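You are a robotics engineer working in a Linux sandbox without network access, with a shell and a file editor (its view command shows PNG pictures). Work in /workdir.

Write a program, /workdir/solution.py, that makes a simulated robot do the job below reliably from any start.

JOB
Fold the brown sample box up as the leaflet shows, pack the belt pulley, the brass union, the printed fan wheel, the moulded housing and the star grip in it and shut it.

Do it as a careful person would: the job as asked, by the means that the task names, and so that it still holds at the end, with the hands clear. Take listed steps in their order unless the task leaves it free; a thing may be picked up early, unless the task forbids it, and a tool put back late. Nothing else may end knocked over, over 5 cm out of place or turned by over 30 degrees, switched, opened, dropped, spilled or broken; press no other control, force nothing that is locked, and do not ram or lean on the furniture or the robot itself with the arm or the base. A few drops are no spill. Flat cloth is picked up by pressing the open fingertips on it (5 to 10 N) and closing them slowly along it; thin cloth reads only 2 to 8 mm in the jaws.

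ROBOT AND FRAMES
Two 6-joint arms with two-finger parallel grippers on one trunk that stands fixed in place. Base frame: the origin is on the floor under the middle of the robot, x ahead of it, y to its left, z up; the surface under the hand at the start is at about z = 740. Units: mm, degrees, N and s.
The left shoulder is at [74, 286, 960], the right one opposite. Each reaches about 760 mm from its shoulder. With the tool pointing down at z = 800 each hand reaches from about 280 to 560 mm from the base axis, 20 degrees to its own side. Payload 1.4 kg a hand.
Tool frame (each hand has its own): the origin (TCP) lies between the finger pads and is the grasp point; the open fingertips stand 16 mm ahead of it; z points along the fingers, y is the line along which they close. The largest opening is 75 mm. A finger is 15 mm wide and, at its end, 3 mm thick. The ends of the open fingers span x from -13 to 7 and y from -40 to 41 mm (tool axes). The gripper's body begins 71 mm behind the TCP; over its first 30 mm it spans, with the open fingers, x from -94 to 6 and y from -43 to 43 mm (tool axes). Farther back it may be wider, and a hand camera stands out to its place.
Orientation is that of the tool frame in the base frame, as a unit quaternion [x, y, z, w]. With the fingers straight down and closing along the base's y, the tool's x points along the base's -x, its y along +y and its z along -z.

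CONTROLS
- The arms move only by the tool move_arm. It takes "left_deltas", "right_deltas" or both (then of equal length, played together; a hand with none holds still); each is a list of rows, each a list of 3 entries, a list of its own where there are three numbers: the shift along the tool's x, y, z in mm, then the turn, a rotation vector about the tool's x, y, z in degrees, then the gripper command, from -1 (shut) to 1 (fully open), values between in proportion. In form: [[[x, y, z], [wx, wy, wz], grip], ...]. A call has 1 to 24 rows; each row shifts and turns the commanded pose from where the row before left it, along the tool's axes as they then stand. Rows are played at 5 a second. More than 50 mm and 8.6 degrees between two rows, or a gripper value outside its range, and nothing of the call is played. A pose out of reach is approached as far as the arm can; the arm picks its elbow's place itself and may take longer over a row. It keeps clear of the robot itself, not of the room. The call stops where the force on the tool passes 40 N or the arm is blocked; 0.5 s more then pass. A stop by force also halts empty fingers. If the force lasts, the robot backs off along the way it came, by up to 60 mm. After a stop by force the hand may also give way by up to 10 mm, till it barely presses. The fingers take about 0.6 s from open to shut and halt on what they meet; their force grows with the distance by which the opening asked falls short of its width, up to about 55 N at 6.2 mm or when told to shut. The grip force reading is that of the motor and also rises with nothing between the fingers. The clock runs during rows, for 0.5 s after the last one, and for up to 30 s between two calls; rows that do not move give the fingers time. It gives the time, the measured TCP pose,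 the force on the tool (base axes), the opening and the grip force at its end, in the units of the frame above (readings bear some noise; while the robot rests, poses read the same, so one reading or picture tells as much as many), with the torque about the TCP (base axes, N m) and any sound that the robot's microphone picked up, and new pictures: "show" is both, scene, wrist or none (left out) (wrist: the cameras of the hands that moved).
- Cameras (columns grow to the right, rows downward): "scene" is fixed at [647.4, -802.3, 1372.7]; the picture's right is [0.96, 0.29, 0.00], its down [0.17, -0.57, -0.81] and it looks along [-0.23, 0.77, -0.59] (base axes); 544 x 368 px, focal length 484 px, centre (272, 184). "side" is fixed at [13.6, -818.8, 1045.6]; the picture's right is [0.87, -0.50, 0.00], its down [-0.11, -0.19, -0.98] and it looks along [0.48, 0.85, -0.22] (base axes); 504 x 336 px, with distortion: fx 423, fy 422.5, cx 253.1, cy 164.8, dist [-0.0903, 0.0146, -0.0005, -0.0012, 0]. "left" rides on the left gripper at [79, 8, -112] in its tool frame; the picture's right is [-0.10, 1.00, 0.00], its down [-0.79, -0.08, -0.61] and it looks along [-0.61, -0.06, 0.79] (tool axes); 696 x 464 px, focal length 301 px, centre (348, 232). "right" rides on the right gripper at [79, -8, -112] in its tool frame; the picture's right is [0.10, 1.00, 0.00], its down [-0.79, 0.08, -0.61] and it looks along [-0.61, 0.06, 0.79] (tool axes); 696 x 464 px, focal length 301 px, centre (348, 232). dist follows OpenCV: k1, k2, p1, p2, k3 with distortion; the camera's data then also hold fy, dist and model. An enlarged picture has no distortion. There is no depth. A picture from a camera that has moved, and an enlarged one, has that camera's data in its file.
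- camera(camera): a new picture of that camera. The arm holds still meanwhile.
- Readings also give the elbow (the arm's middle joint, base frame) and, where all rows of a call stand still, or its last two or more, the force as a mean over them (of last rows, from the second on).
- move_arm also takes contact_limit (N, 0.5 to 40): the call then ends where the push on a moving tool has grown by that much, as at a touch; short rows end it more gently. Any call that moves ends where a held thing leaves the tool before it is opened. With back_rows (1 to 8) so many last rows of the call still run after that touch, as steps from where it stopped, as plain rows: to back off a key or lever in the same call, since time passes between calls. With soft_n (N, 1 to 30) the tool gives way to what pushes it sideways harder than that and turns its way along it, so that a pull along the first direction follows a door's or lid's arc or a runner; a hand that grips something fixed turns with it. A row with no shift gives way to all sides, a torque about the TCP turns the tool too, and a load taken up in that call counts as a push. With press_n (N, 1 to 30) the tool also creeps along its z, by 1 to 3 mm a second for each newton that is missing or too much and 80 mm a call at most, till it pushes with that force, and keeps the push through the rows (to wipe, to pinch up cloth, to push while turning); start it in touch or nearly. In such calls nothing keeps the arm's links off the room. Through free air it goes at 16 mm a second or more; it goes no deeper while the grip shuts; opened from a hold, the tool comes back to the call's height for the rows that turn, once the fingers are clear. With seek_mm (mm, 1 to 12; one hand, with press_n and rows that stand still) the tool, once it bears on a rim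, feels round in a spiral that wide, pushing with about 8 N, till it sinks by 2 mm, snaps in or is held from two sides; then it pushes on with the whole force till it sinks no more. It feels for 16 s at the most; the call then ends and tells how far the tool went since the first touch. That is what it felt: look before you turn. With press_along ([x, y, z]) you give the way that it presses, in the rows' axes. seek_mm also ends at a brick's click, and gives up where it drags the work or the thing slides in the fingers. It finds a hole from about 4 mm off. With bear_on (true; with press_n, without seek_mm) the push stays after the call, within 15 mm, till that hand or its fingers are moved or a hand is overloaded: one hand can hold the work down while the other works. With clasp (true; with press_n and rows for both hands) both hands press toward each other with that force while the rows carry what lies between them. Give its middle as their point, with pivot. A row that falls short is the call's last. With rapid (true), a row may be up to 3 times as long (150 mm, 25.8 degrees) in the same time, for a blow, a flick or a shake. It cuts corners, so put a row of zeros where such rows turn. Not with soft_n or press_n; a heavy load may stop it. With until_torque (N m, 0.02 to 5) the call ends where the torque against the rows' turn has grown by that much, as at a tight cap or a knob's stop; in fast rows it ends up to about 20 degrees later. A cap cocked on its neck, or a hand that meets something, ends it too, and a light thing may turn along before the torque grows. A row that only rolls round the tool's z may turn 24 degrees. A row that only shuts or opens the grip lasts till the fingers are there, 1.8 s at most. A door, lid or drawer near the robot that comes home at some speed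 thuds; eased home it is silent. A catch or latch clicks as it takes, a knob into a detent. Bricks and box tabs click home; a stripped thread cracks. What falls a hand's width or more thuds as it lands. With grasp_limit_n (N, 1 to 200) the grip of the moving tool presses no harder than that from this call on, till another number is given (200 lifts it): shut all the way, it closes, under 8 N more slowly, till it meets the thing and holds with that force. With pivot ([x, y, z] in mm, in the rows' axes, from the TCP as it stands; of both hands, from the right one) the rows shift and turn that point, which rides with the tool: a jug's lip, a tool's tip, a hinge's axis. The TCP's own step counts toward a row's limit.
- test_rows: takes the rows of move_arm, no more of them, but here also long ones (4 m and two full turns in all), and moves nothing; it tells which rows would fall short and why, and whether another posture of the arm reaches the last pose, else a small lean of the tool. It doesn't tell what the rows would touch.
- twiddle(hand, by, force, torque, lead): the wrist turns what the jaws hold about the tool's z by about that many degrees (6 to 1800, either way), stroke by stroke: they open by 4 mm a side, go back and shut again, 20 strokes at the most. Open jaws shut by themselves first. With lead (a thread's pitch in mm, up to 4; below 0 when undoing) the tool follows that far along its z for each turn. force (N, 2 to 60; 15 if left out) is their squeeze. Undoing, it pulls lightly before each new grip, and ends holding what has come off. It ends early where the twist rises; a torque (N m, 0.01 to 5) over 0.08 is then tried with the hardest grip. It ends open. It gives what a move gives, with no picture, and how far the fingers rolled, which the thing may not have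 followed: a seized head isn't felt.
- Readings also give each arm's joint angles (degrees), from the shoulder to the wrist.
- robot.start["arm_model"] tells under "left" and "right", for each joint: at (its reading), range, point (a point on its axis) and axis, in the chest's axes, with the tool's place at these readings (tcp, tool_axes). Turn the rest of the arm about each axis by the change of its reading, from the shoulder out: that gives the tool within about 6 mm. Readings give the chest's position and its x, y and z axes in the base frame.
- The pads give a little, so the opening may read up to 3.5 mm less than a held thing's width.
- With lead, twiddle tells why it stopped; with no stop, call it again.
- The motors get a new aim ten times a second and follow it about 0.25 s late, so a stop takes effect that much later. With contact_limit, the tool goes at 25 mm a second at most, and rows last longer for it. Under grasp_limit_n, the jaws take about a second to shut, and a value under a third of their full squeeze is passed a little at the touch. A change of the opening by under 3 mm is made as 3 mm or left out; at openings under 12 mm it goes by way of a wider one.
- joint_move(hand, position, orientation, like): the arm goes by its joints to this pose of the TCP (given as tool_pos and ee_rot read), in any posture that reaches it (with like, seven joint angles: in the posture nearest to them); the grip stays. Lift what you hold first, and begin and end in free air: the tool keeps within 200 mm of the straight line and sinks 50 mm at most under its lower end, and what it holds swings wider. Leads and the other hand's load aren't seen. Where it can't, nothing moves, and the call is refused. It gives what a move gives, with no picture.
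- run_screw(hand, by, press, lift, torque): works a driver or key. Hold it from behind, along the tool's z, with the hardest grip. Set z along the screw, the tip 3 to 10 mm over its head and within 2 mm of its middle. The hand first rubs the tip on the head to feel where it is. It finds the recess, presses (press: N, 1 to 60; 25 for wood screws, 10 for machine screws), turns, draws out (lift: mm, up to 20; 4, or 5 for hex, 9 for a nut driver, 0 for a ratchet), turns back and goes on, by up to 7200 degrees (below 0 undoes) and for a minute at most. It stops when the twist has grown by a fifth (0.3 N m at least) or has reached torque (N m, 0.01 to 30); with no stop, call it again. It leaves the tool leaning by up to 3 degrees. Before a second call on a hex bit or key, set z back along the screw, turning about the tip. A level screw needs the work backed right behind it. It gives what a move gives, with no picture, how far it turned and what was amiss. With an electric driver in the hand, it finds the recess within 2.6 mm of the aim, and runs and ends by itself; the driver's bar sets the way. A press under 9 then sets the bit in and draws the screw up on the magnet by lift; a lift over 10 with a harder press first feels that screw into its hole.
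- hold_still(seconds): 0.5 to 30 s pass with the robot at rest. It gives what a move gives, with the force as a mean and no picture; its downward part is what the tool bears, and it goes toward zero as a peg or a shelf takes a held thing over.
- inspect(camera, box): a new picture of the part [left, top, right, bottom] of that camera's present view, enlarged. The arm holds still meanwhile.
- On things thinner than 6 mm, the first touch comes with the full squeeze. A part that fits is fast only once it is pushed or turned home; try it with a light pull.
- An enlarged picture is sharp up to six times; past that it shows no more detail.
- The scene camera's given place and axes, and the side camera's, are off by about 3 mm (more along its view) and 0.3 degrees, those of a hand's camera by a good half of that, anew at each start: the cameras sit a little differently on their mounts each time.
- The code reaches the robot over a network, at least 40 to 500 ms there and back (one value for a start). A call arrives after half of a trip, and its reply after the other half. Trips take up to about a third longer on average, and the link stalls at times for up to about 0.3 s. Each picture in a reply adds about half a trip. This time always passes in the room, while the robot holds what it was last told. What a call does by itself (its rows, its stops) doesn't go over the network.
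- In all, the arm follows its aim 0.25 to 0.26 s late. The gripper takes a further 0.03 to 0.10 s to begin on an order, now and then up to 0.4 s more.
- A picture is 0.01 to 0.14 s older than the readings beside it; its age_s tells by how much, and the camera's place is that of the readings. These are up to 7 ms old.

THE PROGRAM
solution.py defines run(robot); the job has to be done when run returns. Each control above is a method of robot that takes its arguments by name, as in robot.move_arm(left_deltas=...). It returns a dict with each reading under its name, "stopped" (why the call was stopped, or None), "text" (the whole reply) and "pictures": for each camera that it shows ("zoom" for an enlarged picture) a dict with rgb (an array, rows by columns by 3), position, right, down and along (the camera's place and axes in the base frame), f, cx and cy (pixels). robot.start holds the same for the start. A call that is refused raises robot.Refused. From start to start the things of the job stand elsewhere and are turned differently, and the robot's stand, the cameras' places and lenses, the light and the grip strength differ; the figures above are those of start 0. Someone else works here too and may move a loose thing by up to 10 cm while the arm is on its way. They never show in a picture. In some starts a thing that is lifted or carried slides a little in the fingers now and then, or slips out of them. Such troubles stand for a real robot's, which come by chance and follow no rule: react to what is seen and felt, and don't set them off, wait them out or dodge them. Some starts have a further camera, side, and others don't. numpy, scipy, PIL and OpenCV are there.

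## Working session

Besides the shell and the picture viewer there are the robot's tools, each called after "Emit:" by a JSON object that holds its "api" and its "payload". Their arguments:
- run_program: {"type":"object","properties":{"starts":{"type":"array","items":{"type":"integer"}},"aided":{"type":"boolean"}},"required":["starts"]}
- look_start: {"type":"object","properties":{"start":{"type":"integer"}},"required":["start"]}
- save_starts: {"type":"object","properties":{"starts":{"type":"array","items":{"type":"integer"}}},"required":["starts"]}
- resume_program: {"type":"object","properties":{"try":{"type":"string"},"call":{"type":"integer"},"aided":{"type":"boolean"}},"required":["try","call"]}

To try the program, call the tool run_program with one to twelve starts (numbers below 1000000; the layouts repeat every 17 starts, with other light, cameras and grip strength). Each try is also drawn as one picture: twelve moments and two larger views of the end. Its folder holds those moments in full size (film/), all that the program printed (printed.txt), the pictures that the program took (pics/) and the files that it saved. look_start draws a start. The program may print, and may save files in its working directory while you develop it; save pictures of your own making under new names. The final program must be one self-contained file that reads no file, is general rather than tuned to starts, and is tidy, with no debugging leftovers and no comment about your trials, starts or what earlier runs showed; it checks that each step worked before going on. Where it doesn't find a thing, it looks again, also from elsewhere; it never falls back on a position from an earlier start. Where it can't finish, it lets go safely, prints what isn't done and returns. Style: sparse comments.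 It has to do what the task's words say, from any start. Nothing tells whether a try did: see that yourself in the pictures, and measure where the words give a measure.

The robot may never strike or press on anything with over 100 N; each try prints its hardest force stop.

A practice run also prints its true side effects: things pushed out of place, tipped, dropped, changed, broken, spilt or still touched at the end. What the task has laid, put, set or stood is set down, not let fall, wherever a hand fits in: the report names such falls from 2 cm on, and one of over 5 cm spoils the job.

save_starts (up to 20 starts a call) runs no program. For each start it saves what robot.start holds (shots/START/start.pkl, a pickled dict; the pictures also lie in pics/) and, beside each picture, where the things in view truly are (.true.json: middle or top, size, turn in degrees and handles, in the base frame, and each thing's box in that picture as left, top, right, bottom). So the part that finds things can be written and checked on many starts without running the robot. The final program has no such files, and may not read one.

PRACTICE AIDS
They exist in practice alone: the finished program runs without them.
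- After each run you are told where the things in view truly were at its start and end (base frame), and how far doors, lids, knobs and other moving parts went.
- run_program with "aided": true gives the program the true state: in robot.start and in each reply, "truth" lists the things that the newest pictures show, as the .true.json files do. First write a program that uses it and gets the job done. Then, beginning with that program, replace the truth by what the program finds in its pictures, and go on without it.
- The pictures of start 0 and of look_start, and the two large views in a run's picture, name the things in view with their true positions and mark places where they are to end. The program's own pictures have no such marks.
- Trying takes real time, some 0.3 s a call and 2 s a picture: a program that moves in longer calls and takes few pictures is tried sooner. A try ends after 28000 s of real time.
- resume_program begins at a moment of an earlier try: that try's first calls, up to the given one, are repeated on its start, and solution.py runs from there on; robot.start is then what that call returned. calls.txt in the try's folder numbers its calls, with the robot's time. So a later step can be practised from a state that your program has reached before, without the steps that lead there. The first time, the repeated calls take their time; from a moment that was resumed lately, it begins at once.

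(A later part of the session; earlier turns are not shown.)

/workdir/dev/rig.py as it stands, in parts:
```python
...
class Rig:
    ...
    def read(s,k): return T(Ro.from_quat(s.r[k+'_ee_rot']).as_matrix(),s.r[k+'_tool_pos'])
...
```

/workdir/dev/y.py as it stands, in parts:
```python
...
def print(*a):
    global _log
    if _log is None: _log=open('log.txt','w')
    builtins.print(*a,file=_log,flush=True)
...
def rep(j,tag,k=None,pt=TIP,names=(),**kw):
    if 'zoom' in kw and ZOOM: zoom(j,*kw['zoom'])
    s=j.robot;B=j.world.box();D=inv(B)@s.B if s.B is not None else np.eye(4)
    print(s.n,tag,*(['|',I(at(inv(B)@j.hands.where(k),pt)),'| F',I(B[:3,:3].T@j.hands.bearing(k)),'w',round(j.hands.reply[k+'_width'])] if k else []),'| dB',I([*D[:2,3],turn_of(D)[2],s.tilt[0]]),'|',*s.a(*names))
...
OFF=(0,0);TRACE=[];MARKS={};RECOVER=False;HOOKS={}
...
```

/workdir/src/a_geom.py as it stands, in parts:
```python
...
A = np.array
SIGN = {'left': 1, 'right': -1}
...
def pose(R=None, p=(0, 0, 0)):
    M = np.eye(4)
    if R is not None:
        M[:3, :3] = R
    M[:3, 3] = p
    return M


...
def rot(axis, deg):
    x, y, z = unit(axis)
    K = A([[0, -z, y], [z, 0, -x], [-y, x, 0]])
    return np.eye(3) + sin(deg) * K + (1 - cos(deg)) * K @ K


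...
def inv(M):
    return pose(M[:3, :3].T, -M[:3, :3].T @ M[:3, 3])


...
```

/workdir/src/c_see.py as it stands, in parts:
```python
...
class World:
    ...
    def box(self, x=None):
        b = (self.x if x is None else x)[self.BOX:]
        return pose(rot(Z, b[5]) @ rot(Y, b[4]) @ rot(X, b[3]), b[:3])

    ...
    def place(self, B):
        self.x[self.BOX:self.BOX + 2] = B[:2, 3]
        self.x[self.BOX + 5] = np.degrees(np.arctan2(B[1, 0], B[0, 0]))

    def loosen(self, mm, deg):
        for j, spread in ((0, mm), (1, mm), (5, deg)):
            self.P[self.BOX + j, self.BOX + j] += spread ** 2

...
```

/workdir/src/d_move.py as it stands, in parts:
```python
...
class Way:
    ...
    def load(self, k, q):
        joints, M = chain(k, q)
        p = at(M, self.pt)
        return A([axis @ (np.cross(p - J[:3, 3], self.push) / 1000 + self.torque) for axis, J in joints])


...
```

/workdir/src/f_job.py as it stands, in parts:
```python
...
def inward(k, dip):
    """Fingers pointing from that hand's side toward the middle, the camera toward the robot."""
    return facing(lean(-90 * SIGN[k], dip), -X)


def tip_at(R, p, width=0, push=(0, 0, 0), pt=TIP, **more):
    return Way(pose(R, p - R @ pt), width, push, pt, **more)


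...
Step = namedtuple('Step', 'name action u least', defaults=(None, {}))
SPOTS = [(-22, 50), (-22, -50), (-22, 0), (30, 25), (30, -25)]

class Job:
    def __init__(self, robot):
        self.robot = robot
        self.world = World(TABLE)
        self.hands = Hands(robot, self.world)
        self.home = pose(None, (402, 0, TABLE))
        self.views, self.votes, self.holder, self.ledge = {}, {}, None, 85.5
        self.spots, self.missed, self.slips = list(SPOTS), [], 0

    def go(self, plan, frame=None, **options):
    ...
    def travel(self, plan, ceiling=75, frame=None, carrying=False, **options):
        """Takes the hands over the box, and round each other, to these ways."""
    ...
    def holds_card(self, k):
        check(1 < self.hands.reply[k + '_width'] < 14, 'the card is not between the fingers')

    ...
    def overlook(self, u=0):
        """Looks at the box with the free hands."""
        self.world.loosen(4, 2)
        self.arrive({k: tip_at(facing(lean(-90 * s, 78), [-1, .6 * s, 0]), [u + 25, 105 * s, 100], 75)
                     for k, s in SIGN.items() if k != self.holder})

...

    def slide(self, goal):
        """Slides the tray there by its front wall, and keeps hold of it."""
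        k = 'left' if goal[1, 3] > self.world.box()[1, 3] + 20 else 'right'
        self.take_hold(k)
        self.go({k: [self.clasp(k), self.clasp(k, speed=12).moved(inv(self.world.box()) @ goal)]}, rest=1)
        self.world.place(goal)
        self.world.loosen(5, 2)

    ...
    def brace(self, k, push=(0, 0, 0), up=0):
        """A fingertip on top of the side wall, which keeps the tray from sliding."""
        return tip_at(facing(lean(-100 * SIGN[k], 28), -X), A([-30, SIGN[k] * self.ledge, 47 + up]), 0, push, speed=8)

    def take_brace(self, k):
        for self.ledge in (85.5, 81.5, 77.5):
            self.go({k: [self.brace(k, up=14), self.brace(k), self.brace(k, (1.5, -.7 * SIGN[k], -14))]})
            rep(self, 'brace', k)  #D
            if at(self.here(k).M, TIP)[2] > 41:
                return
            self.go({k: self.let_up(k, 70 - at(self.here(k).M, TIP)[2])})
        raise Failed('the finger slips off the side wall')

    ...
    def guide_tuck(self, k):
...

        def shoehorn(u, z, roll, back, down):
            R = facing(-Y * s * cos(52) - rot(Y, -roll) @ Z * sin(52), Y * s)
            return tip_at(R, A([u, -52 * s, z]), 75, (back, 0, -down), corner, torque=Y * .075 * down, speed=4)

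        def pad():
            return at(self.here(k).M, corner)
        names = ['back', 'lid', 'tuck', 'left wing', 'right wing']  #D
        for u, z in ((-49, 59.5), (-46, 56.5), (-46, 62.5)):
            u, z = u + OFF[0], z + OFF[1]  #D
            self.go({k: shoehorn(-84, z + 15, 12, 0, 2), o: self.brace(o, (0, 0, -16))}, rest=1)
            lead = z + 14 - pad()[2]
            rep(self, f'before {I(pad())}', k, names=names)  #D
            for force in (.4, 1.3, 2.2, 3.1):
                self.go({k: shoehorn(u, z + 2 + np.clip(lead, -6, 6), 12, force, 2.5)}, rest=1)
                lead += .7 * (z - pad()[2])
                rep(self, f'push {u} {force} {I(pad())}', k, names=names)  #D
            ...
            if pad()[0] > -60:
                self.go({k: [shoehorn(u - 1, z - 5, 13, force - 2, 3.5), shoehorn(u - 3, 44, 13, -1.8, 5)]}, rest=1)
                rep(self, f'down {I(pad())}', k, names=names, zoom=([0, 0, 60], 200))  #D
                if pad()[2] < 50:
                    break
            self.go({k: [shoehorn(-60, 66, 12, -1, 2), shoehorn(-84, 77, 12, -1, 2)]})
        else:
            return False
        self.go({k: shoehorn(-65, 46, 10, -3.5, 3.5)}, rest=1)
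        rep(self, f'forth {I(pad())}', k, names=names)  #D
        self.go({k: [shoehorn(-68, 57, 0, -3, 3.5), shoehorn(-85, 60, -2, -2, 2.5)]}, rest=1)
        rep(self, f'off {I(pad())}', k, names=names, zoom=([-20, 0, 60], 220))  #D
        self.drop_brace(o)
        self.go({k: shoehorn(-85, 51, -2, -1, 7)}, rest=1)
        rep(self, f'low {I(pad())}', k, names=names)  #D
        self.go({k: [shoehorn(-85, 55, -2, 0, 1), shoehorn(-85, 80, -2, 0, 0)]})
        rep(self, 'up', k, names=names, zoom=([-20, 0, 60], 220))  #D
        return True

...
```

Emit:
{"api": "resume_program", "payload": {"try": "078_start1739", "call": 304, "aided": true}}

```text
start 1739: the program ran to its end; ended at 1012 s after 39 calls; force stops 0; side effects: none; picture: runs/088_start1739/film.png
truly, at the start (base frame, mm): brown sample box middle [279.0, 120.0, 741.0], turned -80.0 degrees; belt pulley middle [248.0, 306.0, 748.0], turned -101.0 degrees; brown sample box inside top [280.0, 120.0, 743.0], turned -80.0 degrees; brass union middle [384.0, 323.0, 749.0], turned 8.0 degrees; printed fan wheel middle [255.0, -187.0, 749.0], turned -70.0 degrees; moulded housing middle [353.0, -193.0, 748.0], turned 71.0 degrees; star grip middle [307.0, -301.0, 749.0], turned -94.0 degrees; brown sample box left back ear middle [349.0, 248.0, 741.0], turned to 0.0 degrees (shut 90.0, open 0.0); brown sample box left lid wing middle [439.0, 253.0, 741.0], turned to 0.0 degrees (shut 90.0, open 0.0); brown sample box back wall middle [369.0, 136.0, 741.0], turned to -0.0 degrees (shut 90.0, open 0.0); brown sample box left side middle [259.0, 232.0, 741.0], turned to 0.0 degrees (shut 90.0, open 0.0); brown sample box lid middle [454.0, 150.0, 741.0], turned to -0.0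 degrees (shut 90.0, open 0.0); brown sample box right side middle [298.0, 7.0, 741.0], turned to 0.0 degrees (shut 90.0, open 0.0); brown sample box lid flap middle [535.0, 165.0, 741.0], turned to 0.0 degrees (shut 90.0, open 0.0); brown sample box right back ear middle [388.0, 23.0, 741.0], turned to 0.0 degrees (shut 90.0, open 0.0); brown sample box right front ear middle [205.0, -9.0, 741.0], turned to -0.0 degrees (shut 90.0, open 0.0)
truly, at the end (base frame, mm): brown sample box middle [361.0, -10.0, 741.0], turned -95.0 degrees; belt pulley middle [389.0, 11.0, 751.0], turned 97.0 degrees; brown sample box inside top [363.0, -10.0, 743.0], turned -95.0 degrees; brass union middle [340.0, 42.0, 752.0], turned -95.0 degrees; printed fan wheel middle [387.0, -31.0, 752.0], turned 13.0 degrees; moulded housing middle [336.0, -7.0, 751.0], turned 85.0 degrees; star grip middle [332.0, -58.0, 752.0], turned 66.0 degrees; brown sample box right lid wing middle [359.0, -95.0, 766.0], turned to 97.4 degrees (shut 90.0, open 0.0); brown sample box right side middle [353.0, -101.0, 764.0], turned to 90.1 degrees (shut 90.0, open 0.0); brown sample box left lid wing middle [373.0, 73.0, 767.0], turned to 103.2 degrees (shut 90.0, open 0.0); brown sample box left side middle [369.0, 81.0, 764.0], turned to 90.3 degrees (shut 90.0, open 0.0); brown sample box right back ear middle [421.0, -81.0, 764.0], turned to 89.4 degrees (shut 90.0, open 0.0); brown sample box left back ear middle [432.0, 51.0, 764.0], turned to 89.4 degrees (shut 90.0, open 0.0); brown sample box lid middle [368.0, -10.0, 783.0], turned to 95.5 degrees (shut 90.0, open 0.0); brown sample box right front ear middle [290.0, -67.0, 764.0], turned to 89.6 degrees (shut 90.0, open 0.0); brown sample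 box back wall middle [431.0, -15.0, 764.0], turned to 87.4 degrees (shut 90.0, open 0.0)
truly, parts that move: brown sample box left back ear turns from 90 (shut) to 0 (open) degrees: 0 at the start, 0 to 90.1 on the way, 89.4 at the end; brown sample box left lid wing turns from 90 (shut) to 0 (open) degrees: 0 at the start, 0 to 117.3 on the way, 103.2 at the end; brown sample box back wall turns from 90 (shut) to 0 (open) degrees: -0 at the start, -0 to 87.4 on the way, 87.4 at the end; brown sample box left side turns from 90 (shut) to 0 (open) degrees: 0 at the start, 0 to 91.3 on the way, 90.3 at the end; brown sample box lid turns from 90 (shut) to 0 (open) degrees: -0 at the start, -1.4 to 95.5 on the way, 95.5 at the end; brown sample box right side turns from 90 (shut) to 0 (open) degrees: 0 at the start, 0 to 90.3 on the way, 90.1 at the end; brown sample box lid flap turns from 90 (shut) to 0 (open) degrees: 0 at the start, 0 to 99.7 on the way, 84.1 at the end; brown sample box right back ear turns from 90 (shut) to 0 (open) degrees: 0 at the start, 0 to 89.4 on the way, 89.4 at the end
```

```bash
cd /workdir && dev/lg 3 | grep -v -E "CLASH.*box|nudged|looked|astride|pushed" | cut -c1-130 | head -100
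```

```text
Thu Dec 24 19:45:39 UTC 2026
== runs/086_start1725
# shut 272 849
OFF (-8, 2)
279 brace | -31 86 47 | F -0 -1 -14 w 0 | dB 12 1 0 0 |
282 l64 -2 -2 1 | -30 86 47 | F -0 1 -14 w 0 | dB 12 1 -1 0 | (27.9) 63.4 64.6 103.4 (100.6)
283 before -87 47 74 | -51 51 83 | F -2 -1 -1 w 75 | dB 12 1 -1 0 | (27.9) 63.5 64.6 103.4 (100.6)
284 push -57 0.4 -61 50 67 | -25 54 76 | F 2 2 -4 w 75 | dB 12 1 -1 0 | (27.9) 66.6 79.6 103.4 (100.6)
285 push -57 1.3 -58 50 66 | -22 54 76 | F 2 1 -4 w 75 | dB 12 1 -1 0 | (27.9) 67.4 83.2 103.4 (100.6)
286 down -60 53 59 | -24 57 71 | F 6 8 -14 w 75 | dB 12 1 0 0 | (27.9) 70.3 84.3 103.3 (100.6)
288 before -90 48 73 | -53 51 81 | F -1 0 -1 w 75 | dB 12 1 0 0 | (27.9) 65.6 65.1 103.3 (100.6)
289 push -54 0.4 -58 48 61 | -22 53 71 | F 1 1 -2 w 75 | dB 12 1 0 0 | (27.9) 70.6 90.3 103.3 (100.6)
290 push -54 1.3 -55 49 59 | -18 53 69 | F 1 2 -3 w 75 | dB 12 1 0 0 | (27.9) 70.8 96.4 103.3 (100.6)
291 down -60 52 48 | -24 56 58 | F -1 2 -9 w 75 | dB 12 1 0 0 | (27.9) 80.5 95.5 103.2 (100.6)
292 forth -61 52 49 | -24 56 58 | F -3 2 -4 w 75 | dB 12 1 0 0 | (27.9) 80.7 94.6 103.2 (100.6)
293 off -85 52 62 | -48 56 62 | F -4 -1 0 w 75 | dB 12 1 0 0 | (27.9) 83.3 95.2 112.5 (100.6)
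295 low -96 48 52 | -59 52 51 | F 0 1 -10 w 75 | dB 5 -1 2 0 | (27.9) 92.7 87.6 103.4 (100.6)
296 up | -50 59 84 | F 4 4 2 w 75 | dB 5 -1 2 0 | (27.9) 92.9 87.3 103.4 (100.6)
298 pressed | -59 -4 51 | F 0 1 -11 w 26 | dB 5 -1 2 0 | (27.9) 93.0 86.6 103.4 100.2
  look 302 left [137   1] [11.1  0.8 -0.1]
302 seen 88 90 | dB 12 1 0 0 | 87.3 93.2
== runs/087_start1721
# shut 220 670
OFF (7, 0)
227 brace | -30 86 49 | F 6 0 -18 w 0 | dB -4 4 1 0 |
230 l64 2 -1 1 | -30 85 49 | F 1 -1 -15 w 0 | dB -5 3 0 0 | (28.3) 63.2 64.6 103.4 (99.7)
231 before -85 46 71 | -48 50 80 | F -2 -1 -1 w 75 | dB -5 3 0 0 | (28.3) 64.9 64.6 103.4 (99.7)
232 push -42 0.4 -47 48 60 | -11 52 69 | F 5 3 -3 w 75 | dB -5 3 0 0 | (28.3) 66.6 105.4 103.4 (99.7)
233 push -42 1.3 -45 48 60 | -9 52 69 | F 1 -1 -2 w 75 | dB -4 3 0 0 | (28.3) 67.6 106.2 103.4 (99.7)
234 push -42 2.2 -40 48 61 | -4 52 70 | F 2 1 -2 w 75 | dB -4 3 0 0 | (28.3) 64.6 106.1 103.4 (99.7)
235 down -39 52 55 | -3 56 66 | F 2 3 -11 w 75 | dB -4 3 0 0 | (28.3) 66.8 108.0 103.4 (99.7)
237 before -86 47 68 | -49 51 77 | F -1 -0 -1 w 75 | dB -4 3 0 0 | (28.3) 67.7 58.2 103.4 (99.7)
238 push -39 0.4 -44 48 57 | -8 52 66 | F 3 2 -3 w 75 | dB -4 3 0 0 | (28.3) 69.9 110.6 103.3 (99.7)
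239 push -39 1.3 -43 48 57 | -6 52 65 | F -1 -1 -2 w 75 | dB -4 3 0 0 | (28.3) 69.9 112.1 103.3 (99.7)
240 push -39 2.2 -42 48 57 | -6 51 66 | F 3 0 -2 w 75 | dB -4 3 0 0 | (28.3) 69.6 112.8 103.3 (99.7)
241 push -39 3.1 -36 47 58 | 1 51 67 | F 3 2 -3 w 75 | dB -4 3 0 0 | (28.3) 65.3 113.9 103.3 (99.7)
242 down -34 50 51 | 2 54 63 | F 1 3 -11 w 75 | dB -4 3 0 0 | (28.3) 67.6 115.5 103.3 (99.7)
244 before -89 42 70 | -53 46 78 | F 0 0 -0 w 75 | dB -4 3 0 0 | (28.3) 67.4 57.9 103.3 (99.7)
245 push -39 0.4 -47 45 64 | -10 49 73 | F 4 3 -3 w 75 | dB -4 3 0 0 | (28.3) 66.3 100.8 103.3 (99.7)
246 push -39 1.3 -45 45 64 | -8 49 72 | F 3 1 -1 w 75 | dB -4 3 0 0 | (28.3) 65.8 102.8 103.3 (99.7)
247 push -39 2.2 -39 46 65 | -3 49 74 | F 2 1 -2 w 75 | dB -4 3 0 0 | (28.3) 63.1 100.5 103.3 (99.7)
248 down -37 50 55 | -1 54 66 | F 2 3 -12 w 75 | dB -4 3 0 0 | (28.3) 66.6 109.9 103.3 (99.7)
FAILED 252 the tuck does not go in ['shut']
260 recovered 347 1 0 88 85 94 49 38 55 92 86 90 103 90 86 91 99 | dB -3 4 1 0 |
264 brace | -31 85 48 | F 3 -0 -16 w 0 | dB -5 4 1 0 |
267 l64 -4 -9 -6 | -31 84 48 | F 3 0 -16 w 0 | dB -5 4 1 0 | (47.1) 68.3 64.1 103.3 (99.3)
268 before -86 44 68 | -50 48 77 | F -5 -3 -1 w 75 | dB -5 4 1 0 | (47.1) 66.9 64.1 103.3 (99.3)
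269 push -42 0.4 -50 45 61 | -13 49 69 | F 2 2 -2 w 75 | dB -5 4 1 0 | (47.1) 68.8 103.1 103.3 (99.3)
270 push -42 1.3 -48 45 60 | -12 49 69 | F 3 3 -2 w 75 | dB -5 4 1 0 | (47.1) 68.7 105.3 103.3 (99.3)
271 push -42 2.2 -47 45 59 | -10 48 68 | F 1 1 -2 w 75 | dB -5 4 1 0 | (47.1) 68.6 107.1 103.3 (99.3)
272 push -42 3.1 -39 45 61 | -2 48 70 | F 2 -0 -2 w 75 | dB -4 4 1 0 | (47.1) 64.3 109.2 103.3 (99.3)
273 down -36 49 53 | -0 53 64 | F 4 6 -10 w 75 | dB -4 4 1 0 | (47.1) 66.1 112.4 103.3 (99.3)
275 before -84 46 66 | -48 49 75 | F 0 2 1 w 75 | dB -4 4 1 0 | (47.1) 67.5 62.8 103.3 (99.3)
276 push -39 0.4 -47 46 58 | -11 50 66 | F 2 0 -2 w 75 | dB -4 4 1 0 | (47.1) 70.4 109.0 103.3 (99.3)
277 push -39 1.3 -46 46 57 | -9 50 65 | F -0 -3 -2 w 75 | dB -4 4 1 0 | (47.1) 70.6 112.0 103.3 (99.3)
278 push -39 2.2 -43 46 56 | -7 50 64 | F 2 1 -2 w 75 | dB -4 4 1 0 | (47.1) 70.1 113.9 103.3 (99.3)
279 push -39 3.1 -39 45 57 | -3 49 65 | F 2 1 -1 w 75 | dB -4 4 1 0 | (47.1) 67.2 114.6 103.2 (99.3)
280 down -37 49 49 | -1 52 60 | F 0 2 -8 w 75 | dB -4 4 1 0 | (47.1) 70.4 119.6 103.2 (99.3)
281 forth -59 50 47 | -23 54 56 | F -6 -0 -3 w 75 | dB -4 4 1 0 | (47.1) 78.2 101.7 108.2 (99.3)
282 off -74 52 59 | -37 55 61 | F -2 -0 -2 w 75 | dB -4 4 1 0 | (47.1) 81.6 96.1 116.0 (99.3)
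284 low -91 45 51 | -54 49 50 | F 2 3 -11 w 75 | dB -9 2 2 0 | (47.1) 95.5 84.1 103.4 (99.3)
285 up | -46 54 80 | F 5 3 -0 w 75 | dB -9 2 2 0 | (47.1) 95.5 84.1 103.3 (99.3)
286 pressed | -56 -7 51 | F 2 2 -13 w 26 | dB -9 2 2 0 | (47.1) 95.5 84.1 (103.3) 99.1
290 seen 90 90 | dB -4 3 0 0 | 87.4 95.5
== runs/088_start1739
# shut 304 908
OFF (0, -6)
  look 308 right [120  23] [-0.3  1.5  0. ]
311 brace | -33 85 47 | F 5 1 -16 w 0 | dB 16 2 0 0 |
CLASH 311 table right 17
314 l64 -2 -4 -5 | -32 85 47 | F -1 1 -14 w 0 | dB 16 2 -1 0 | (27.7) 67.3 64.6 103.4 (98.3)
315 before -88 46 63 | -51 50 72 | F -1 -0 -1 w 75 | dB 16 2 -1 0 | (27.7) 70.8 64.6 103.4 (98.3)
316 push -49 0.4 -70 46 55 | -33 50 62 | F 4 3 -5 w 75 | dB 16 3 -1 0 | (27.7) 79.9 71.9 103.3 (98.3)
317 push -49 1.3 -69 45 56 | -32 50 62 | F 4 2 -5 w 75 | dB 16 3 -1 0 | (27.7) 79.9 71.9 103.3 (98.3)
318 push -49 2.2 -69 45 55 | -32 50 62 | F 6 4 -6 w 75 | dB 16 3 0 0 | (27.7) 79.9 72.0 103.3 (98.3)
319 push -49 3.1 -68 45 55 | -31 50 62 | F 7 3 -9 w 75 | dB 17 3 0 0 | (27.7) 79.8 72.8 103.3 (98.3)
321 before -90 44 57 | -53 48 66 | F 1 0 -2 w 75 | dB 17 3 0 0 | (27.7) 76.9 65.3 103.3 (98.3)
322 push -46 0.4 -70 46 55 | -33 51 61 | F 5 3 -5 w 75 | dB 17 3 0 0 | (27.7) 81.2 67.4 103.2 (98.3)
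323 push -46 1.3 -69 46 55 | -32 51 61 | F 5 2 -6 w 75 | dB 17 3 0 0 | (27.7) 81.3 67.5 103.2 (98.3)
324 push -46 2.2 -69 46 54 | -32 51 60 | F 4 2 -9 w 75 | dB 17 3 0 0 | (27.7) 81.6 67.5 103.2 (98.3)
325 push -46 3.1 -69 46 53 | -32 51 60 | F 6 4 -9 w 75 | dB 17 3 0 0 | (27.7) 81.6 67.5 103.2 (98.3)
327 before -89 45 65 | -52 49 73 | F 0 -0 -2 w 75 | dB 17 3 0 0 | (27.7) 74.4 65.3 103.2 (98.3)
328 push -46 0.4 -67 44 57 | -30 48 64 | F 4 2 -3 w 75 | dB 18 3 0 0 | (27.7) 78.8 75.6 103.1 (98.3)
329 push -46 1.3 -64 44 58 | -27 48 64 | F 4 1 -3 w 75 | dB 18 3 0 0 | (27.7) 78.2 80.4 103.1 (98.3)
330 push -46 2.2 -63 43 57 | -26 48 64 | F 4 3 -4 w 75 | dB 18 3 0 0 | (27.7) 77.9 82.9 103.1 (98.3)
331 push -46 3.1 -57 43 57 | -20 47 65 | F 4 2 -3 w 75 | dB 18 4 0 0 | (27.7) 77.1 94.5 103.1 (98.3)
332 down -57 47 42 | -20 51 51 | F -1 3 -7 w 75 | dB 18 4 0 0 | (27.7) 86.1 99.7 111.4 (98.3)
333 forth -57 48 43 | -21 52 52 | F -7 -1 1 w 75 | dB 17 4 0 0 | (27.7) 86.1 99.5 111.4 (98.3)
334 off -81 52 60 | -43 55 61 | F -3 -2 -3 w 75 | dB 17 4 0 0 | (27.7) 83.5 95.1 117.3 (98.3)
336 low -95 45 52 | -57 49 50 | F -1 -1 -8 w 75 | dB 16 3 0 0 | (27.7) 95.5 84.2 103.4 (98.3)
337 up | -49 56 80 | F -0 -1 2 w 75 | dB 16 3 0 0 | (27.7) 95.5 84.1 103.3 (98.3)
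339 pressed | -59 -7 48 | F 0 -1 -11 w 26 | dB 16 3 0 0 | (27.7) 95.5 84.1 (103.3) 97.4
343 seen 88 91 | dB 17 4 -0 0 | 87.4 95.5
```

```bash
cd /workdir && python3 - <<'E'
s=open('src/f_job.py').read()
a=s.index("        for u, z in ((-49, 59.5)");b=s.index("        self.go({k: shoehorn(-65, 46, 10, -3.5, 3.5)}, rest=1)")
new='''        u, z = -49, 60
        u, z = u + OFF[0], z + OFF[1]  #D
        for _ in range(4):
            self.go({k: shoehorn(-84, z + 15, 12, 0, 2), o: self.brace(o, (0, 0, -16))}, rest=1)
            lead = z + 14 - pad()[2]
            rep(self, f'before {I(pad())}', k, names=names)  #D
            for force in (.4, 1.3, 2.2, 3.1):
                self.go({k: shoehorn(u, z + 2 + np.clip(lead, -6, 6), 12, force, 2.5)}, rest=1)
                lead += .7 * (z - pad()[2])
                rep(self, f'push {u} {force} {I(pad())}', k, names=names)  #D
                if pad()[0] > u - 3:
                    break
            if pad()[0] < u - 12:  # the tuck has run against the front wall
                z += 4
            else:
                self.go({k: [shoehorn(u - 1, z - 5, 13, min(force - 2, -1), 3.5), shoehorn(-53, 44, 13, -1.8, 5)]}, rest=1)
                rep(self, f'down {I(pad())}', k, names=names, zoom=([0, 0, 60], 200))  #D
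                if pad()[2] < 50:
                    break
                u, z = u + (4 if pad()[0] < -49 else -4), z - 2
            self.go({k: [shoehorn(-60, 66, 12, -1, 2), shoehorn(-84, 77, 12, -1, 2)]})
        else:
            return False
'''
s=s[:a]+new+s[b:]
s=s.replace('''    def slide(self, goal):
        """Slides the tray there by its front wall, and keeps hold of it."""
''','''    def tow(self):
        """Draws the tray away from the robot by a side wall, till there is room for a grip on the front wall."""
        B = self.world.box()
        k, shift = 'left' if B[1, 3] > 0 else 'right', X * (345 - B[0, 3])

        def grip(width, up=0, **more):
            return tip_at(rot(Y, 18) @ inward(k, 90), A([0, 91.3 * SIGN[k], 30 + up]), width, **more)
        self.travel({k: grip(36, 45)})
        self.go({k: [grip(36, speed=15), grip(0), grip(0)]}, rest=2)
        self.holds_card(k)
        self.world.place(pose(None, shift) @ B)
        self.go({k: [grip(0, speed=12), grip(0), grip(36), grip(36), grip(36, 45)]})
        self.world.loosen(10, 6)

    def slide(self, goal):
        """Slides the tray there by its front wall, and keeps hold of it."""
        if self.world.box()[0, 3] < 305:
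            self.tow()
            self.overlook()
''')
open('src/f_job.py','w').write(s)
E
dev/b from=078_start1721:fail0:shut ZOOM=False TRIES=2 RECOVER=True
```

```text
resume 078_start1721 call 228
```

Emit:
{"api": "resume_program", "payload": {"try": "078_start1721", "call": 228, "aided": true}}

```text
start 1721: the program ran to its end; ended at 822 s after 43 calls; force stops 0; side effects: none; picture: runs/089_start1721/film.png
truly, at the start (base frame, mm): brown sample box middle [415.0, -12.0, 741.0], turned -87.0 degrees; belt pulley middle [312.0, 252.0, 748.0], turned -93.0 degrees; brown sample box inside top [417.0, -12.0, 743.0], turned -87.0 degrees; brass union middle [420.0, 229.0, 749.0], turned -16.0 degrees; printed fan wheel middle [243.0, -194.0, 749.0], turned -96.0 degrees; moulded housing middle [393.0, -239.0, 748.0], turned 61.0 degrees; star grip middle [308.0, -313.0, 749.0], turned -71.0 degrees; brown sample box left front ear middle [314.0, 96.0, 741.0], turned to -0.0 degrees (shut 90.0, open 0.0); brown sample box left side middle [408.0, 102.0, 741.0], turned to 0.0 degrees (shut 90.0, open 0.0); brown sample box front wall middle [324.0, -18.0, 741.0], turned to -0.0 degrees (shut 90.0, open 0.0); brown sample box wall top middle [298.0, -20.0, 741.0], turned to -0.0 degrees (shut 90.0, open 0.0); brown sample box inner wall middle [272.0, -21.0, 741.0], turned to 0.0 degrees (shut 90.0, open 0.0); brown sample box right front ear middle [328.0, -132.0, 741.0], turned to -0.0 degrees (shut 90.0, open 0.0); brown sample box left back ear middle [499.0, 107.0, 741.0], turned to 0.0 degrees (shut 90.0, open 0.0); brown sample box right side middle [422.0, -126.0, 741.0], turned to 0.0 degrees (shut 90.0, open 0.0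); brown sample box back wall middle [507.0, -7.0, 741.0], turned to -0.0 degrees (shut 90.0, open 0.0)
truly, at the end (base frame, mm): brown sample box middle [340.0, 4.0, 741.0], turned -90.0 degrees; belt pulley middle [316.0, 62.0, 751.0], turned 164.0 degrees; brass union middle [368.0, 36.0, 752.0], turned -91.0 degrees; brown sample box left lid wing middle [344.0, 86.0, 777.0], turned to 107.1 degrees (shut 90.0, open 0.0); brown sample box right lid wing middle [343.0, -80.0, 776.0], turned to 99.3 degrees (shut 90.0, open 0.0); brown sample box left side middle [341.0, 96.0, 764.0], turned to 90.6 degrees (shut 90.0, open 0.0); brown sample box right side middle [340.0, -87.0, 764.0], turned to 90.0 degrees (shut 90.0, open 0.0); brown sample box left back ear middle [407.0, 70.0, 764.0], turned to 89.4 degrees (shut 90.0, open 0.0); brown sample box lid middle [348.0, 4.0, 793.0], turned to 87.8 degrees (shut 90.0, open 0.0); brown sample box right front ear middle [274.0, -58.0, 764.0], turned to 89.6 degrees (shut 90.0, open 0.0); brown sample box back wall middle [411.0, 4.0, 764.0], turned to 86.7 degrees (shut 90.0, open 0.0); brown sample box lid flap middle [283.0, 5.0, 781.0], turned to 90.2 degrees (shut 90.0, open 0.0); brown sample box wall top middle [274.0, 5.0, 787.0], turned to 82.6 degrees (shut 90.0, open 0.0); brown sample box inner wall middle [278.0, 5.0, 765.0], turned to 96.4 degrees (shut 90.0, open 0.0); brown sample box front wall middle [271.0, 5.0, 764.0], turned to 89.4 degrees (shut 90.0, open 0.0)
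truly, parts that move: brown sample box left front ear turns from 90 (shut) to 0 (open) degrees: -0 at the start, -0 to 89.6 on the way, 89.6 at the end; brown sample box left side turns from 90 (shut) to 0 (open) degrees: 0 at the start, 0 to 91 on the way, 90.6 at the end; brown sample box front wall turns from 90 (shut) to 0 (open) degrees: -0 at the start, -0 to 89.6 on the way, 89.4 at the end; brown sample box wall top turns from 90 (shut) to 0 (open) degrees: -0 at the start, -0 to 83.5 on the way, 82.6 at the end; brown sample box inner wall turns from 90 (shut) to 0 (open) degrees: 0 at the start, 0 to 97.1 on the way, 96.4 at the end; brown sample box right front ear turns from 90 (shut) to 0 (open) degrees: -0 at the start, -0 to 89.6 on the way, 89.6 at the end; brown sample box left back ear turns from 90 (shut) to 0 (open) degrees: 0 at the start, 0 to 90.2 on the way, 89.4 at the end; brown sample box right side turns from 90 (shut) to 0 (open) degrees: 0 at the start, 0 to 90.9 on the way, 90 at the end
```

```bash
cd /workdir && dev/lg 1 | grep -v -E "CLASH.*box|nudged|looked|astride|pushed" | cut -c1-130 | head -50
```

```text
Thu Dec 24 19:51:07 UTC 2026
== runs/089_start1721
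# shut 228 699
  look 235 left [ 20 164] [-0.  0. -0.]
  look 235 right [ 50 126] [ 0. -0.  0.]
  refold front 917 78 (89.4)
  refold back 10643 48 43.2
  refold lid 598 1 8.0
  refold right wing 1469 42 99.5
  look 237 left [167   6] [-13.1  -1.3  -0.3]
  look 237 right [157  46] [ 3.5  1.4 -0.2]
237 recovered 256 -19 -20 93 85 94 40 8 68 91 85 84 94 89 85 90 -1 | dB -1 2 1 0 |
  look 253 left [29 20] [0. 0. 0.]
254 brace | -31 86 47 | F 4 -1 -15 w 0 | dB 0 4 1 0 |
257 l64 -1 -7 -4 | -31 85 48 | F 1 -1 -15 w 0 | dB -1 4 1 0 | (32.9) 67.3 64.7 103.4 (99.7)
258 before -85 45 71 | -49 49 79 | F -1 -1 -1 w 75 | dB -1 4 1 0 | (32.9) 66.4 64.7 103.4 (99.7)
259 push -49 0.4 -53 46 61 | -16 50 70 | F 3 2 -3 w 75 | dB -1 4 1 0 | (32.9) 67.0 95.2 103.4 (99.7)
260 push -49 1.3 -51 47 60 | -14 50 70 | F 1 1 -2 w 75 | dB -1 4 1 0 | (32.9) 68.5 97.0 103.4 (99.7)
261 down -55 48 47 | -19 52 57 | F -1 2 -9 w 75 | dB -1 4 1 0 | (32.9) 79.5 98.5 103.4 (99.7)
262 forth -55 48 47 | -19 52 56 | F -4 1 -5 w 75 | dB -1 4 -0 0 | (32.9) 79.8 98.4 103.4 (99.7)
263 off -79 52 60 | -42 55 61 | F -4 -0 -2 w 75 | dB -1 4 -0 0 | (32.9) 83.2 95.3 117.0 (99.7)
265 low -82 52 60 | -44 56 61 | F 1 3 -11 w 75 | dB -2 4 1 0 | (32.9) 84.7 94.1 114.3 (99.7)
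266 up | -48 55 79 | F -1 -1 2 w 75 | dB -2 4 1 0 | (32.9) 86.6 90.7 106.2 (99.7)
267 pressed | -54 -3 62 | F 3 2 -20 w 26 | dB -2 4 1 0 | (32.9) 88.0 90.0 106.5 99.4
271 seen 83 92 | dB -0 3 1 0 | 86.7 87.8
```

```bash
cd /workdir && python3 - <<'E'
import pickle,glob,numpy as np
np.set_printoptions(precision=0,suppress=True)
class U(pickle.Unpickler):
    def find_class(s,m,n):
        try: return super().find_class(m,n)
        except Exception: return type(n,(),{})
import io
for d in sorted(glob.glob('runs/078_*')):
    m=pickle.load(open(d+'/marks.pkl','rb'));st=U(io.BytesIO(m['shut'])).load();T=st['spy']['things'];B=st['spy']['B']
    out=[]
    for n in ('belt pulley','brass union','printed fan wheel','moulded housing','star grip'):
        t=T[n];p=np.linalg.inv(B)@[*t['centre'],1];out.append(f"{n.split()[-1][:5]} {p[0]:.0f},{p[1]:.0f} [{'x'.join(str(round(x)) for x in t['size'])}]")
    print(d[-4:],' '.join(out))
E
```

```text
1717 pulle -21,57 [38x38x17] union 30,24 [39x34x18] wheel -24,-56 [38x38x18] housi 29,-31 [40x28x17] grip -20,-4 [35x36x18]
1720 pulle -27,52 [38x38x17] union 24,23 [39x34x18] wheel 26,-24 [38x38x18] housi -26,0 [40x28x17] grip -26,-48 [35x36x18]
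1721 pulle -23,55 [38x38x17] union 27,29 [39x34x18] wheel 29,-25 [38x38x18] housi -23,1 [40x28x17] grip -23,-49 [35x36x18]
1722 pulle 24,22 [38x38x17] union -26,50 [39x34x18] wheel -24,-1 [38x38x18] housi 28,-28 [40x28x17] grip -23,-52 [35x36x18]
1724 pulle -23,50 [38x38x17] union 29,28 [39x34x18] wheel -24,-49 [38x38x18] housi -23,-1 [40x28x17] grip 27,-26 [35x36x18]
1725 pulle -25,52 [38x38x17] union 26,26 [39x34x18] wheel -26,-50 [38x38x18] housi -25,1 [40x28x17] grip 26,-18 [35x36x18]
1730 pulle -27,48 [38x38x17] union 24,26 [39x34x18] wheel -24,-56 [38x38x18] housi -23,-5 [40x28x17] grip 29,-27 [35x36x18]
1733 pulle -28,47 [38x38x17] union 24,28 [39x34x18] wheel 27,-25 [38x38x18] housi -25,0 [40x28x17] grip -26,-50 [35x36x18]
1734 pulle -24,51 [38x38x17] union 26,31 [39x34x18] wheel -23,-55 [38x38x18] housi 30,-31 [40x28x17] grip -24,-6 [35x36x18]
1739 pulle 26,23 [38x38x17] union -26,50 [39x34x18] wheel 28,-19 [38x38x18] housi -26,0 [40x28x17] grip -25,-51 [35x36x18]
1741 pulle -24,47 [38x38x17] union 33,24 [39x34x18] wheel -23,-52 [38x38x18] housi -26,-3 [40x28x17] grip 28,-28 [35x36x18]
1758 pulle -25,49 [38x38x17] union 25,25 [39x34x18] wheel -25,-42 [38x38x18] housi -24,-1 [40x28x17] grip 29,-24 [35x36x18]
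```

```bash
cd /workdir && python3 - <<'E'
s=open('src/f_job.py').read()
s=s.replace("SPOTS = [(-22, 50), (-22, -50), (-22, 0), (30, 25), (30, -25)]","SPOTS = [(-23, 45), (-23, -48), (-11, -1), (33, 26), (33, -26)]")
s=s.replace("for self.ledge in (85.5, 81.5, 77.5):","for self.ledge in (86.5, 82.5, 78.5):").replace("{}, {}, None, 85.5","{}, {}, None, 86.5")
s=s.replace("""shoehorn(-85, 60, -2, -2, 2.5)]}, rest=1)
        rep(self, f'off""","""shoehorn(-85, 60, -2, -2, 2.5), shoehorn(-85, 63, -2, -1, 1.5)]}, rest=1)
        rep(self, f'off""")
open('src/f_job.py','w').write(s)
E
dev/b ZOOM=False; python3 dev/fake.py 13 2>&1 | tail -3
```

```text
layout 13 sim time 671
   right side CLASH 46 box left 4
   wings CLASH 149 box left 2
```

Emit:
{"api": "run_program", "payload": {"starts": [3400,3401,3402,3403,3404,3405,3406,3407,3408,3409,3410,3411], "aided": true}}

```text
start 3400: the program ran to its end; ended at 834 s after 263 calls; force stops 0; side effects: none; picture: runs/090_start3400/film.png
truly, at the start (base frame, mm): brown sample box middle [437.0, -69.0, 741.0], turned -60.0 degrees; belt pulley middle [407.0, 176.0, 748.0], turned -90.0 degrees; brown sample box inside top [439.0, -69.0, 743.0], turned -60.0 degrees; brass union middle [494.0, 211.0, 749.0], turned 12.0 degrees; printed fan wheel middle [370.0, -285.0, 749.0], turned -102.0 degrees; moulded housing middle [478.0, -262.0, 748.0], turned 70.0 degrees; star grip middle [419.0, -346.0, 749.0], turned -110.0 degrees; brown sample box left side middle [380.0, 30.0, 741.0], turned to 0.0 degrees (shut 90.0, open 0.0); brown sample box inner wall middle [313.0, -140.0, 741.0], turned to 0.0 degrees (shut 90.0, open 0.0); brown sample box left front ear middle [299.0, -17.0,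 741.0], turned to -0.0 degrees (shut 90.0, open 0.0); brown sample box right front ear middle [412.0, -215.0, 741.0], turned to -0.0 degrees (shut 90.0, open 0.0); brown sample box wall top middle [335.0, -128.0, 741.0], turned to -0.0 degrees (shut 90.0, open 0.0); brown sample box front wall middle [357.0, -115.0, 741.0], turned to -0.0 degrees (shut 90.0, open 0.0); brown sample box left back ear middle [460.0, 75.0, 741.0], turned to 0.0 degrees (shut 90.0, open 0.0); brown sample box right side middle [494.0, -169.0, 741.0], turned to 0.0 degrees (shut 90.0, open 0.0); brown sample box back wall middle [517.0, -24.0, 741.0], turned to -0.0 degrees (shut 90.0, open 0.0)
truly, at the end (base frame, mm): brown sample box middle [339.0, -5.0, 741.0], turned -88.0 degrees; belt pulley middle [310.0, 37.0, 751.0], turned 161.0 degrees; brown sample box inside top [340.0, -5.0, 743.0], turned -88.0 degrees; brass union middle [364.0, 23.0, 752.0], turned -147.0 degrees; printed fan wheel middle [314.0, -54.0, 752.0], turned 85.0 degrees; moulded housing middle [369.0, -30.0, 751.0], turned -88.0 degrees; star grip middle [323.0, -7.0, 752.0], turned 77.0 degrees; brown sample box right lid wing middle [347.0, -89.0, 766.0], turned to 99.5 degrees (shut 90.0, open 0.0); brown sample box left lid wing middle [341.0, 78.0, 767.0], turned to 103.2 degrees (shut 90.0, open 0.0); brown sample box right side middle [342.0, -96.0, 764.0], turned to 91.2 degrees (shut 90.0, open 0.0); brown sample box left side middle [335.0, 86.0, 764.0], turned to 90.3 degrees (shut 90.0, open 0.0); brown sample box right back ear middle [407.0, -68.0, 763.0], turned to 89.4 degrees (shut 90.0, open 0.0); brown sample box left back ear middle [402.0, 63.0, 764.0], turned to 89.4 degrees (shut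 90.0, open 0.0); brown sample box lid middle [346.0, -5.0, 783.0], turned to 95.5 degrees (shut 90.0, open 0.0); brown sample box left front ear middle [271.0, 55.0, 764.0], turned to 89.6 degrees (shut 90.0, open 0.0); brown sample box right front ear middle [275.0, -70.0, 763.0], turned to 89.6 degrees (shut 90.0, open 0.0)
truly, parts that move: brown sample box left side turns from 90 (shut) to 0 (open) degrees: 0 at the start, -0.1 to 135.1 on the way, 90.3 at the end; brown sample box inner wall turns from 90 (shut) to 0 (open) degrees: 0 at the start, 0 to 108.4 on the way, 93.8 at the end; brown sample box left front ear turns from 90 (shut) to 0 (open) degrees: -0 at the start, -1.6 to 116.3 on the way, 89.6 at the end; brown sample box right front ear turns from 90 (shut) to 0 (open) degrees: -0 at the start, -3.2 to 113.9 on the way, 89.6 at the end; brown sample box wall top turns from 90 (shut) to 0 (open) degrees: -0 at the start, -0 to 96 on the way, 85.2 at the end; brown sample box front wall turns from 90 (shut) to 0 (open) degrees: -0 at the start, -0.1 to 90.7 on the way, 89.4 at the end; brown sample box left back ear turns from 90 (shut) to 0 (open) degrees: 0 at the start, -1.6 to 171.9 on the way, 89.4 at the end; brown sample box right side turns from 90 (shut) to 0 (open) degrees: 0 at the start, 0 to 136 on the way, 91.2 at the end

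start 3401: the program ran to its end; ended at 812 s after 265 calls; force stops 0; side effects: none; picture: runs/090_start3401/film.png
truly, at the start (base frame, mm): brown sample box middle [375.0, 113.0, 741.0], turned -85.0 degrees; belt pulley middle [332.0, 293.0, 748.0], turned -83.0 degrees; brown sample box inside top [377.0, 114.0, 743.0], turned -85.0 degrees; brass union middle [472.0, 333.0, 749.0], turned -13.0 degrees; printed fan wheel middle [320.0, -176.0, 749.0], turned -102.0 degrees; moulded housing middle [460.0, -194.0, 748.0], turned 52.0 degrees; star grip middle [368.0, -252.0, 749.0], turned -69.0 degrees; brown sample box right front ear middle [292.0, -9.0, 741.0], turned to -0.0 degrees (shut 90.0, open 0.0); brown sample box right side middle [386.0, 0.0, 741.0], turned to 0.0 degrees (shut 90.0, open 0.0); brown sample box right back ear middle [477.0, 9.0, 741.0], turned to 0.0 degrees (shut 90.0, open 0.0); brown sample box front wall middle [284.0, 105.0, 741.0], turned to -0.0 degrees (shut 90.0, open 0.0); brown sample box wall top middle [258.0, 102.0, 741.0], turned to -0.0 degrees (shut 90.0, open 0.0); brown sample box inner wall middle [233.0, 100.0, 741.0], turned to 0.0 degrees (shut 90.0, open 0.0); brown sample box back wall middle [467.0, 122.0, 741.0], turned to -0.0 degrees (shut 90.0, open 0.0); brown sample box right lid wing middle [565.0, 27.0, 741.0], turned to 0.0 degrees (shut 90.0, open 0.0); brown sample box left front ear middle [271.0, 218.0, 741.0], turned to -0.0 degrees (shut 90.0, open 0.0)
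truly, at the end (base frame, mm): brown sample box middle [331.0, 1.0, 741.0], turned -88.0 degrees; belt pulley middle [305.0, 41.0, 751.0], turned 150.0 degrees; brown sample box inside top [332.0, 1.0, 743.0], turned -88.0 degrees; brass union middle [361.0, 29.0, 752.0], turned 153.0 degrees; printed fan wheel middle [316.0, -1.0, 752.0], turned 16.0 degrees; moulded housing middle [361.0, -22.0, 751.0], turned 92.0 degrees; star grip middle [306.0, -52.0, 752.0], turned 119.0 degrees; brown sample box right lid wing middle [339.0, -83.0, 768.0], turned to 98.1 degrees (shut 90.0, open 0.0); brown sample box left lid wing middle [332.0, 84.0, 768.0], turned to 103.2 degrees (shut 90.0, open 0.0); brown sample box right side middle [334.0, -90.0, 764.0], turned to 89.6 degrees (shut 90.0, open 0.0); brown sample box left side middle [327.0, 92.0, 764.0], turned to 90.6 degrees (shut 90.0, open 0.0); brown sample box left back ear middle [394.0, 70.0, 764.0], turned to 89.4 degrees (shut 90.0, open 0.0); brown sample box right back ear middle [399.0, -62.0, 764.0], turned to 89.4 degrees (shut 90.0, open 0.0); brown sample box lid middle [338.0, 1.0, 784.0], turned to 94.5 degrees (shut 90.0, open 0.0); brown sample box right front ear middle [267.0, -64.0, 764.0], turned to 89.6 degrees (shut 90.0, open 0.0); brown sample box left front ear middle [262.0, 61.0, 764.0], turned to 89.6 degrees (shut 90.0, open 0.0)
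truly, parts that move: brown sample box right front ear turns from 90 (shut) to 0 (open) degrees: -0 at the start, -2.5 to 112.7 on the way, 89.6 at the end; brown sample box right side turns from 90 (shut) to 0 (open) degrees: 0 at the start, -0.1 to 135.7 on the way, 89.6 at the end; brown sample box right back ear turns from 90 (shut) to 0 (open) degrees: 0 at the start, -2.5 to 172 on the way, 89.4 at the end; brown sample box front wall turns from 90 (shut) to 0 (open) degrees: -0 at the start, -0.1 to 90.7 on the way, 89.4 at the end; brown sample box wall top turns from 90 (shut) to 0 (open) degrees: -0 at the start, -0 to 97.2 on the way, 85.6 at the end; brown sample box inner wall turns from 90 (shut) to 0 (open) degrees: 0 at the start, 0 to 105.9 on the way, 93.4 at the end; brown sample box back wall turns from 90 (shut) to 0 (open) degrees: -0 at the start, -0.8 to 38.9 on the way, 28.1 at the end; brown sample box right lid wing turns from 90 (shut) to 0 (open) degrees: 0 at the start, 0 to 172 on the way, 98.1 at the end

start 3402: the program ran to its end; ended at 948 s after 347 calls; force stops 1, the hardest at 40 N; side effects: none; picture: runs/090_start3402/film.png
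truly, at the start (base frame, mm): brown sample box middle [339.0, -88.0, 741.0], turned -63.0 degrees; belt pulley middle [302.0, 163.0, 748.0], turned -105.0 degrees; brown sample box inside top [341.0, -87.0, 743.0], turned -63.0 degrees; brass union middle [423.0, 174.0, 749.0], turned 13.0 degrees; printed fan wheel middle [252.0, -282.0, 749.0], turned -109.0 degrees; moulded housing middle [346.0, -291.0, 748.0], turned 84.0 degrees; star grip middle [339.0, -355.0, 749.0], turned -93.0 degrees; brown sample box left side middle [288.0, 14.0, 741.0], turned to 0.0 degrees (shut 90.0, open 0.0); brown sample box left front ear middle [204.0, -28.0, 741.0], turned to -0.0 degrees (shut 90.0, open 0.0); brown sample box left back ear middle [370.0, 55.0, 741.0], turned to 0.0 degrees (shut 90.0, open 0.0); brown sample box right front ear middle [306.0, -232.0, 741.0], turned to -0.0 degrees (shut 90.0, open 0.0); brown sample box front wall middle [257.0, -129.0, 741.0], turned to -0.0 degrees (shut 90.0, open 0.0); brown sample box right side middle [390.0, -190.0, 741.0], turned to 0.0 degrees (shut 90.0, open 0.0); brown sample box back wall middle [421.0, -47.0, 741.0], turned to -0.0 degrees (shut 90.0, open 0.0); brown sample box wall top middle [234.0, -140.0, 741.0], turned to -0.0 degrees (shut 90.0, open 0.0); brown sample box inner wall middle [211.0, -152.0, 741.0], turned to 0.0 degrees (shut 90.0, open 0.0)
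truly, at the end (base frame, mm): brown sample box middle [340.0, -3.0, 741.0], turned -90.0 degrees; belt pulley middle [313.0, 42.0, 751.0], turned 130.0 degrees; brown sample box inside top [342.0, -3.0, 743.0], turned -90.0 degrees; brass union middle [369.0, 23.0, 752.0], turned -150.0 degrees; printed fan wheel middle [315.0, -49.0, 752.0], turned 54.0 degrees; moulded housing middle [326.0, -6.0, 751.0], turned -91.0 degrees; star grip middle [371.0, -29.0, 752.0], turned 108.0 degrees; brown sample box right lid wing middle [344.0, -87.0, 768.0], turned to 98.6 degrees (shut 90.0, open 0.0); brown sample box left lid wing middle [345.0, 80.0, 769.0], turned to 103.3 degrees (shut 90.0, open 0.0); brown sample box right side middle [340.0, -94.0, 764.0], turned to 90.1 degrees (shut 90.0, open 0.0); brown sample box left side middle [340.0, 89.0, 764.0], turned to 89.4 degrees (shut 90.0, open 0.0); brown sample box right back ear middle [406.0, -69.0, 764.0], turned to 89.4 degrees (shut 90.0, open 0.0); brown sample box left back ear middle [406.0, 63.0, 764.0], turned to 89.4 degrees (shut 90.0, open 0.0); brown sample box lid middle [347.0, -3.0, 785.0], turned to 94.0 degrees (shut 90.0, open 0.0); brown sample box right front ear middle [274.0, -65.0, 764.0], turned to 89.6 degrees (shut 90.0, open 0.0); brown sample box left front ear middle [274.0, 61.0, 764.0], turned to 89.6 degrees (shut 90.0, open 0.0)
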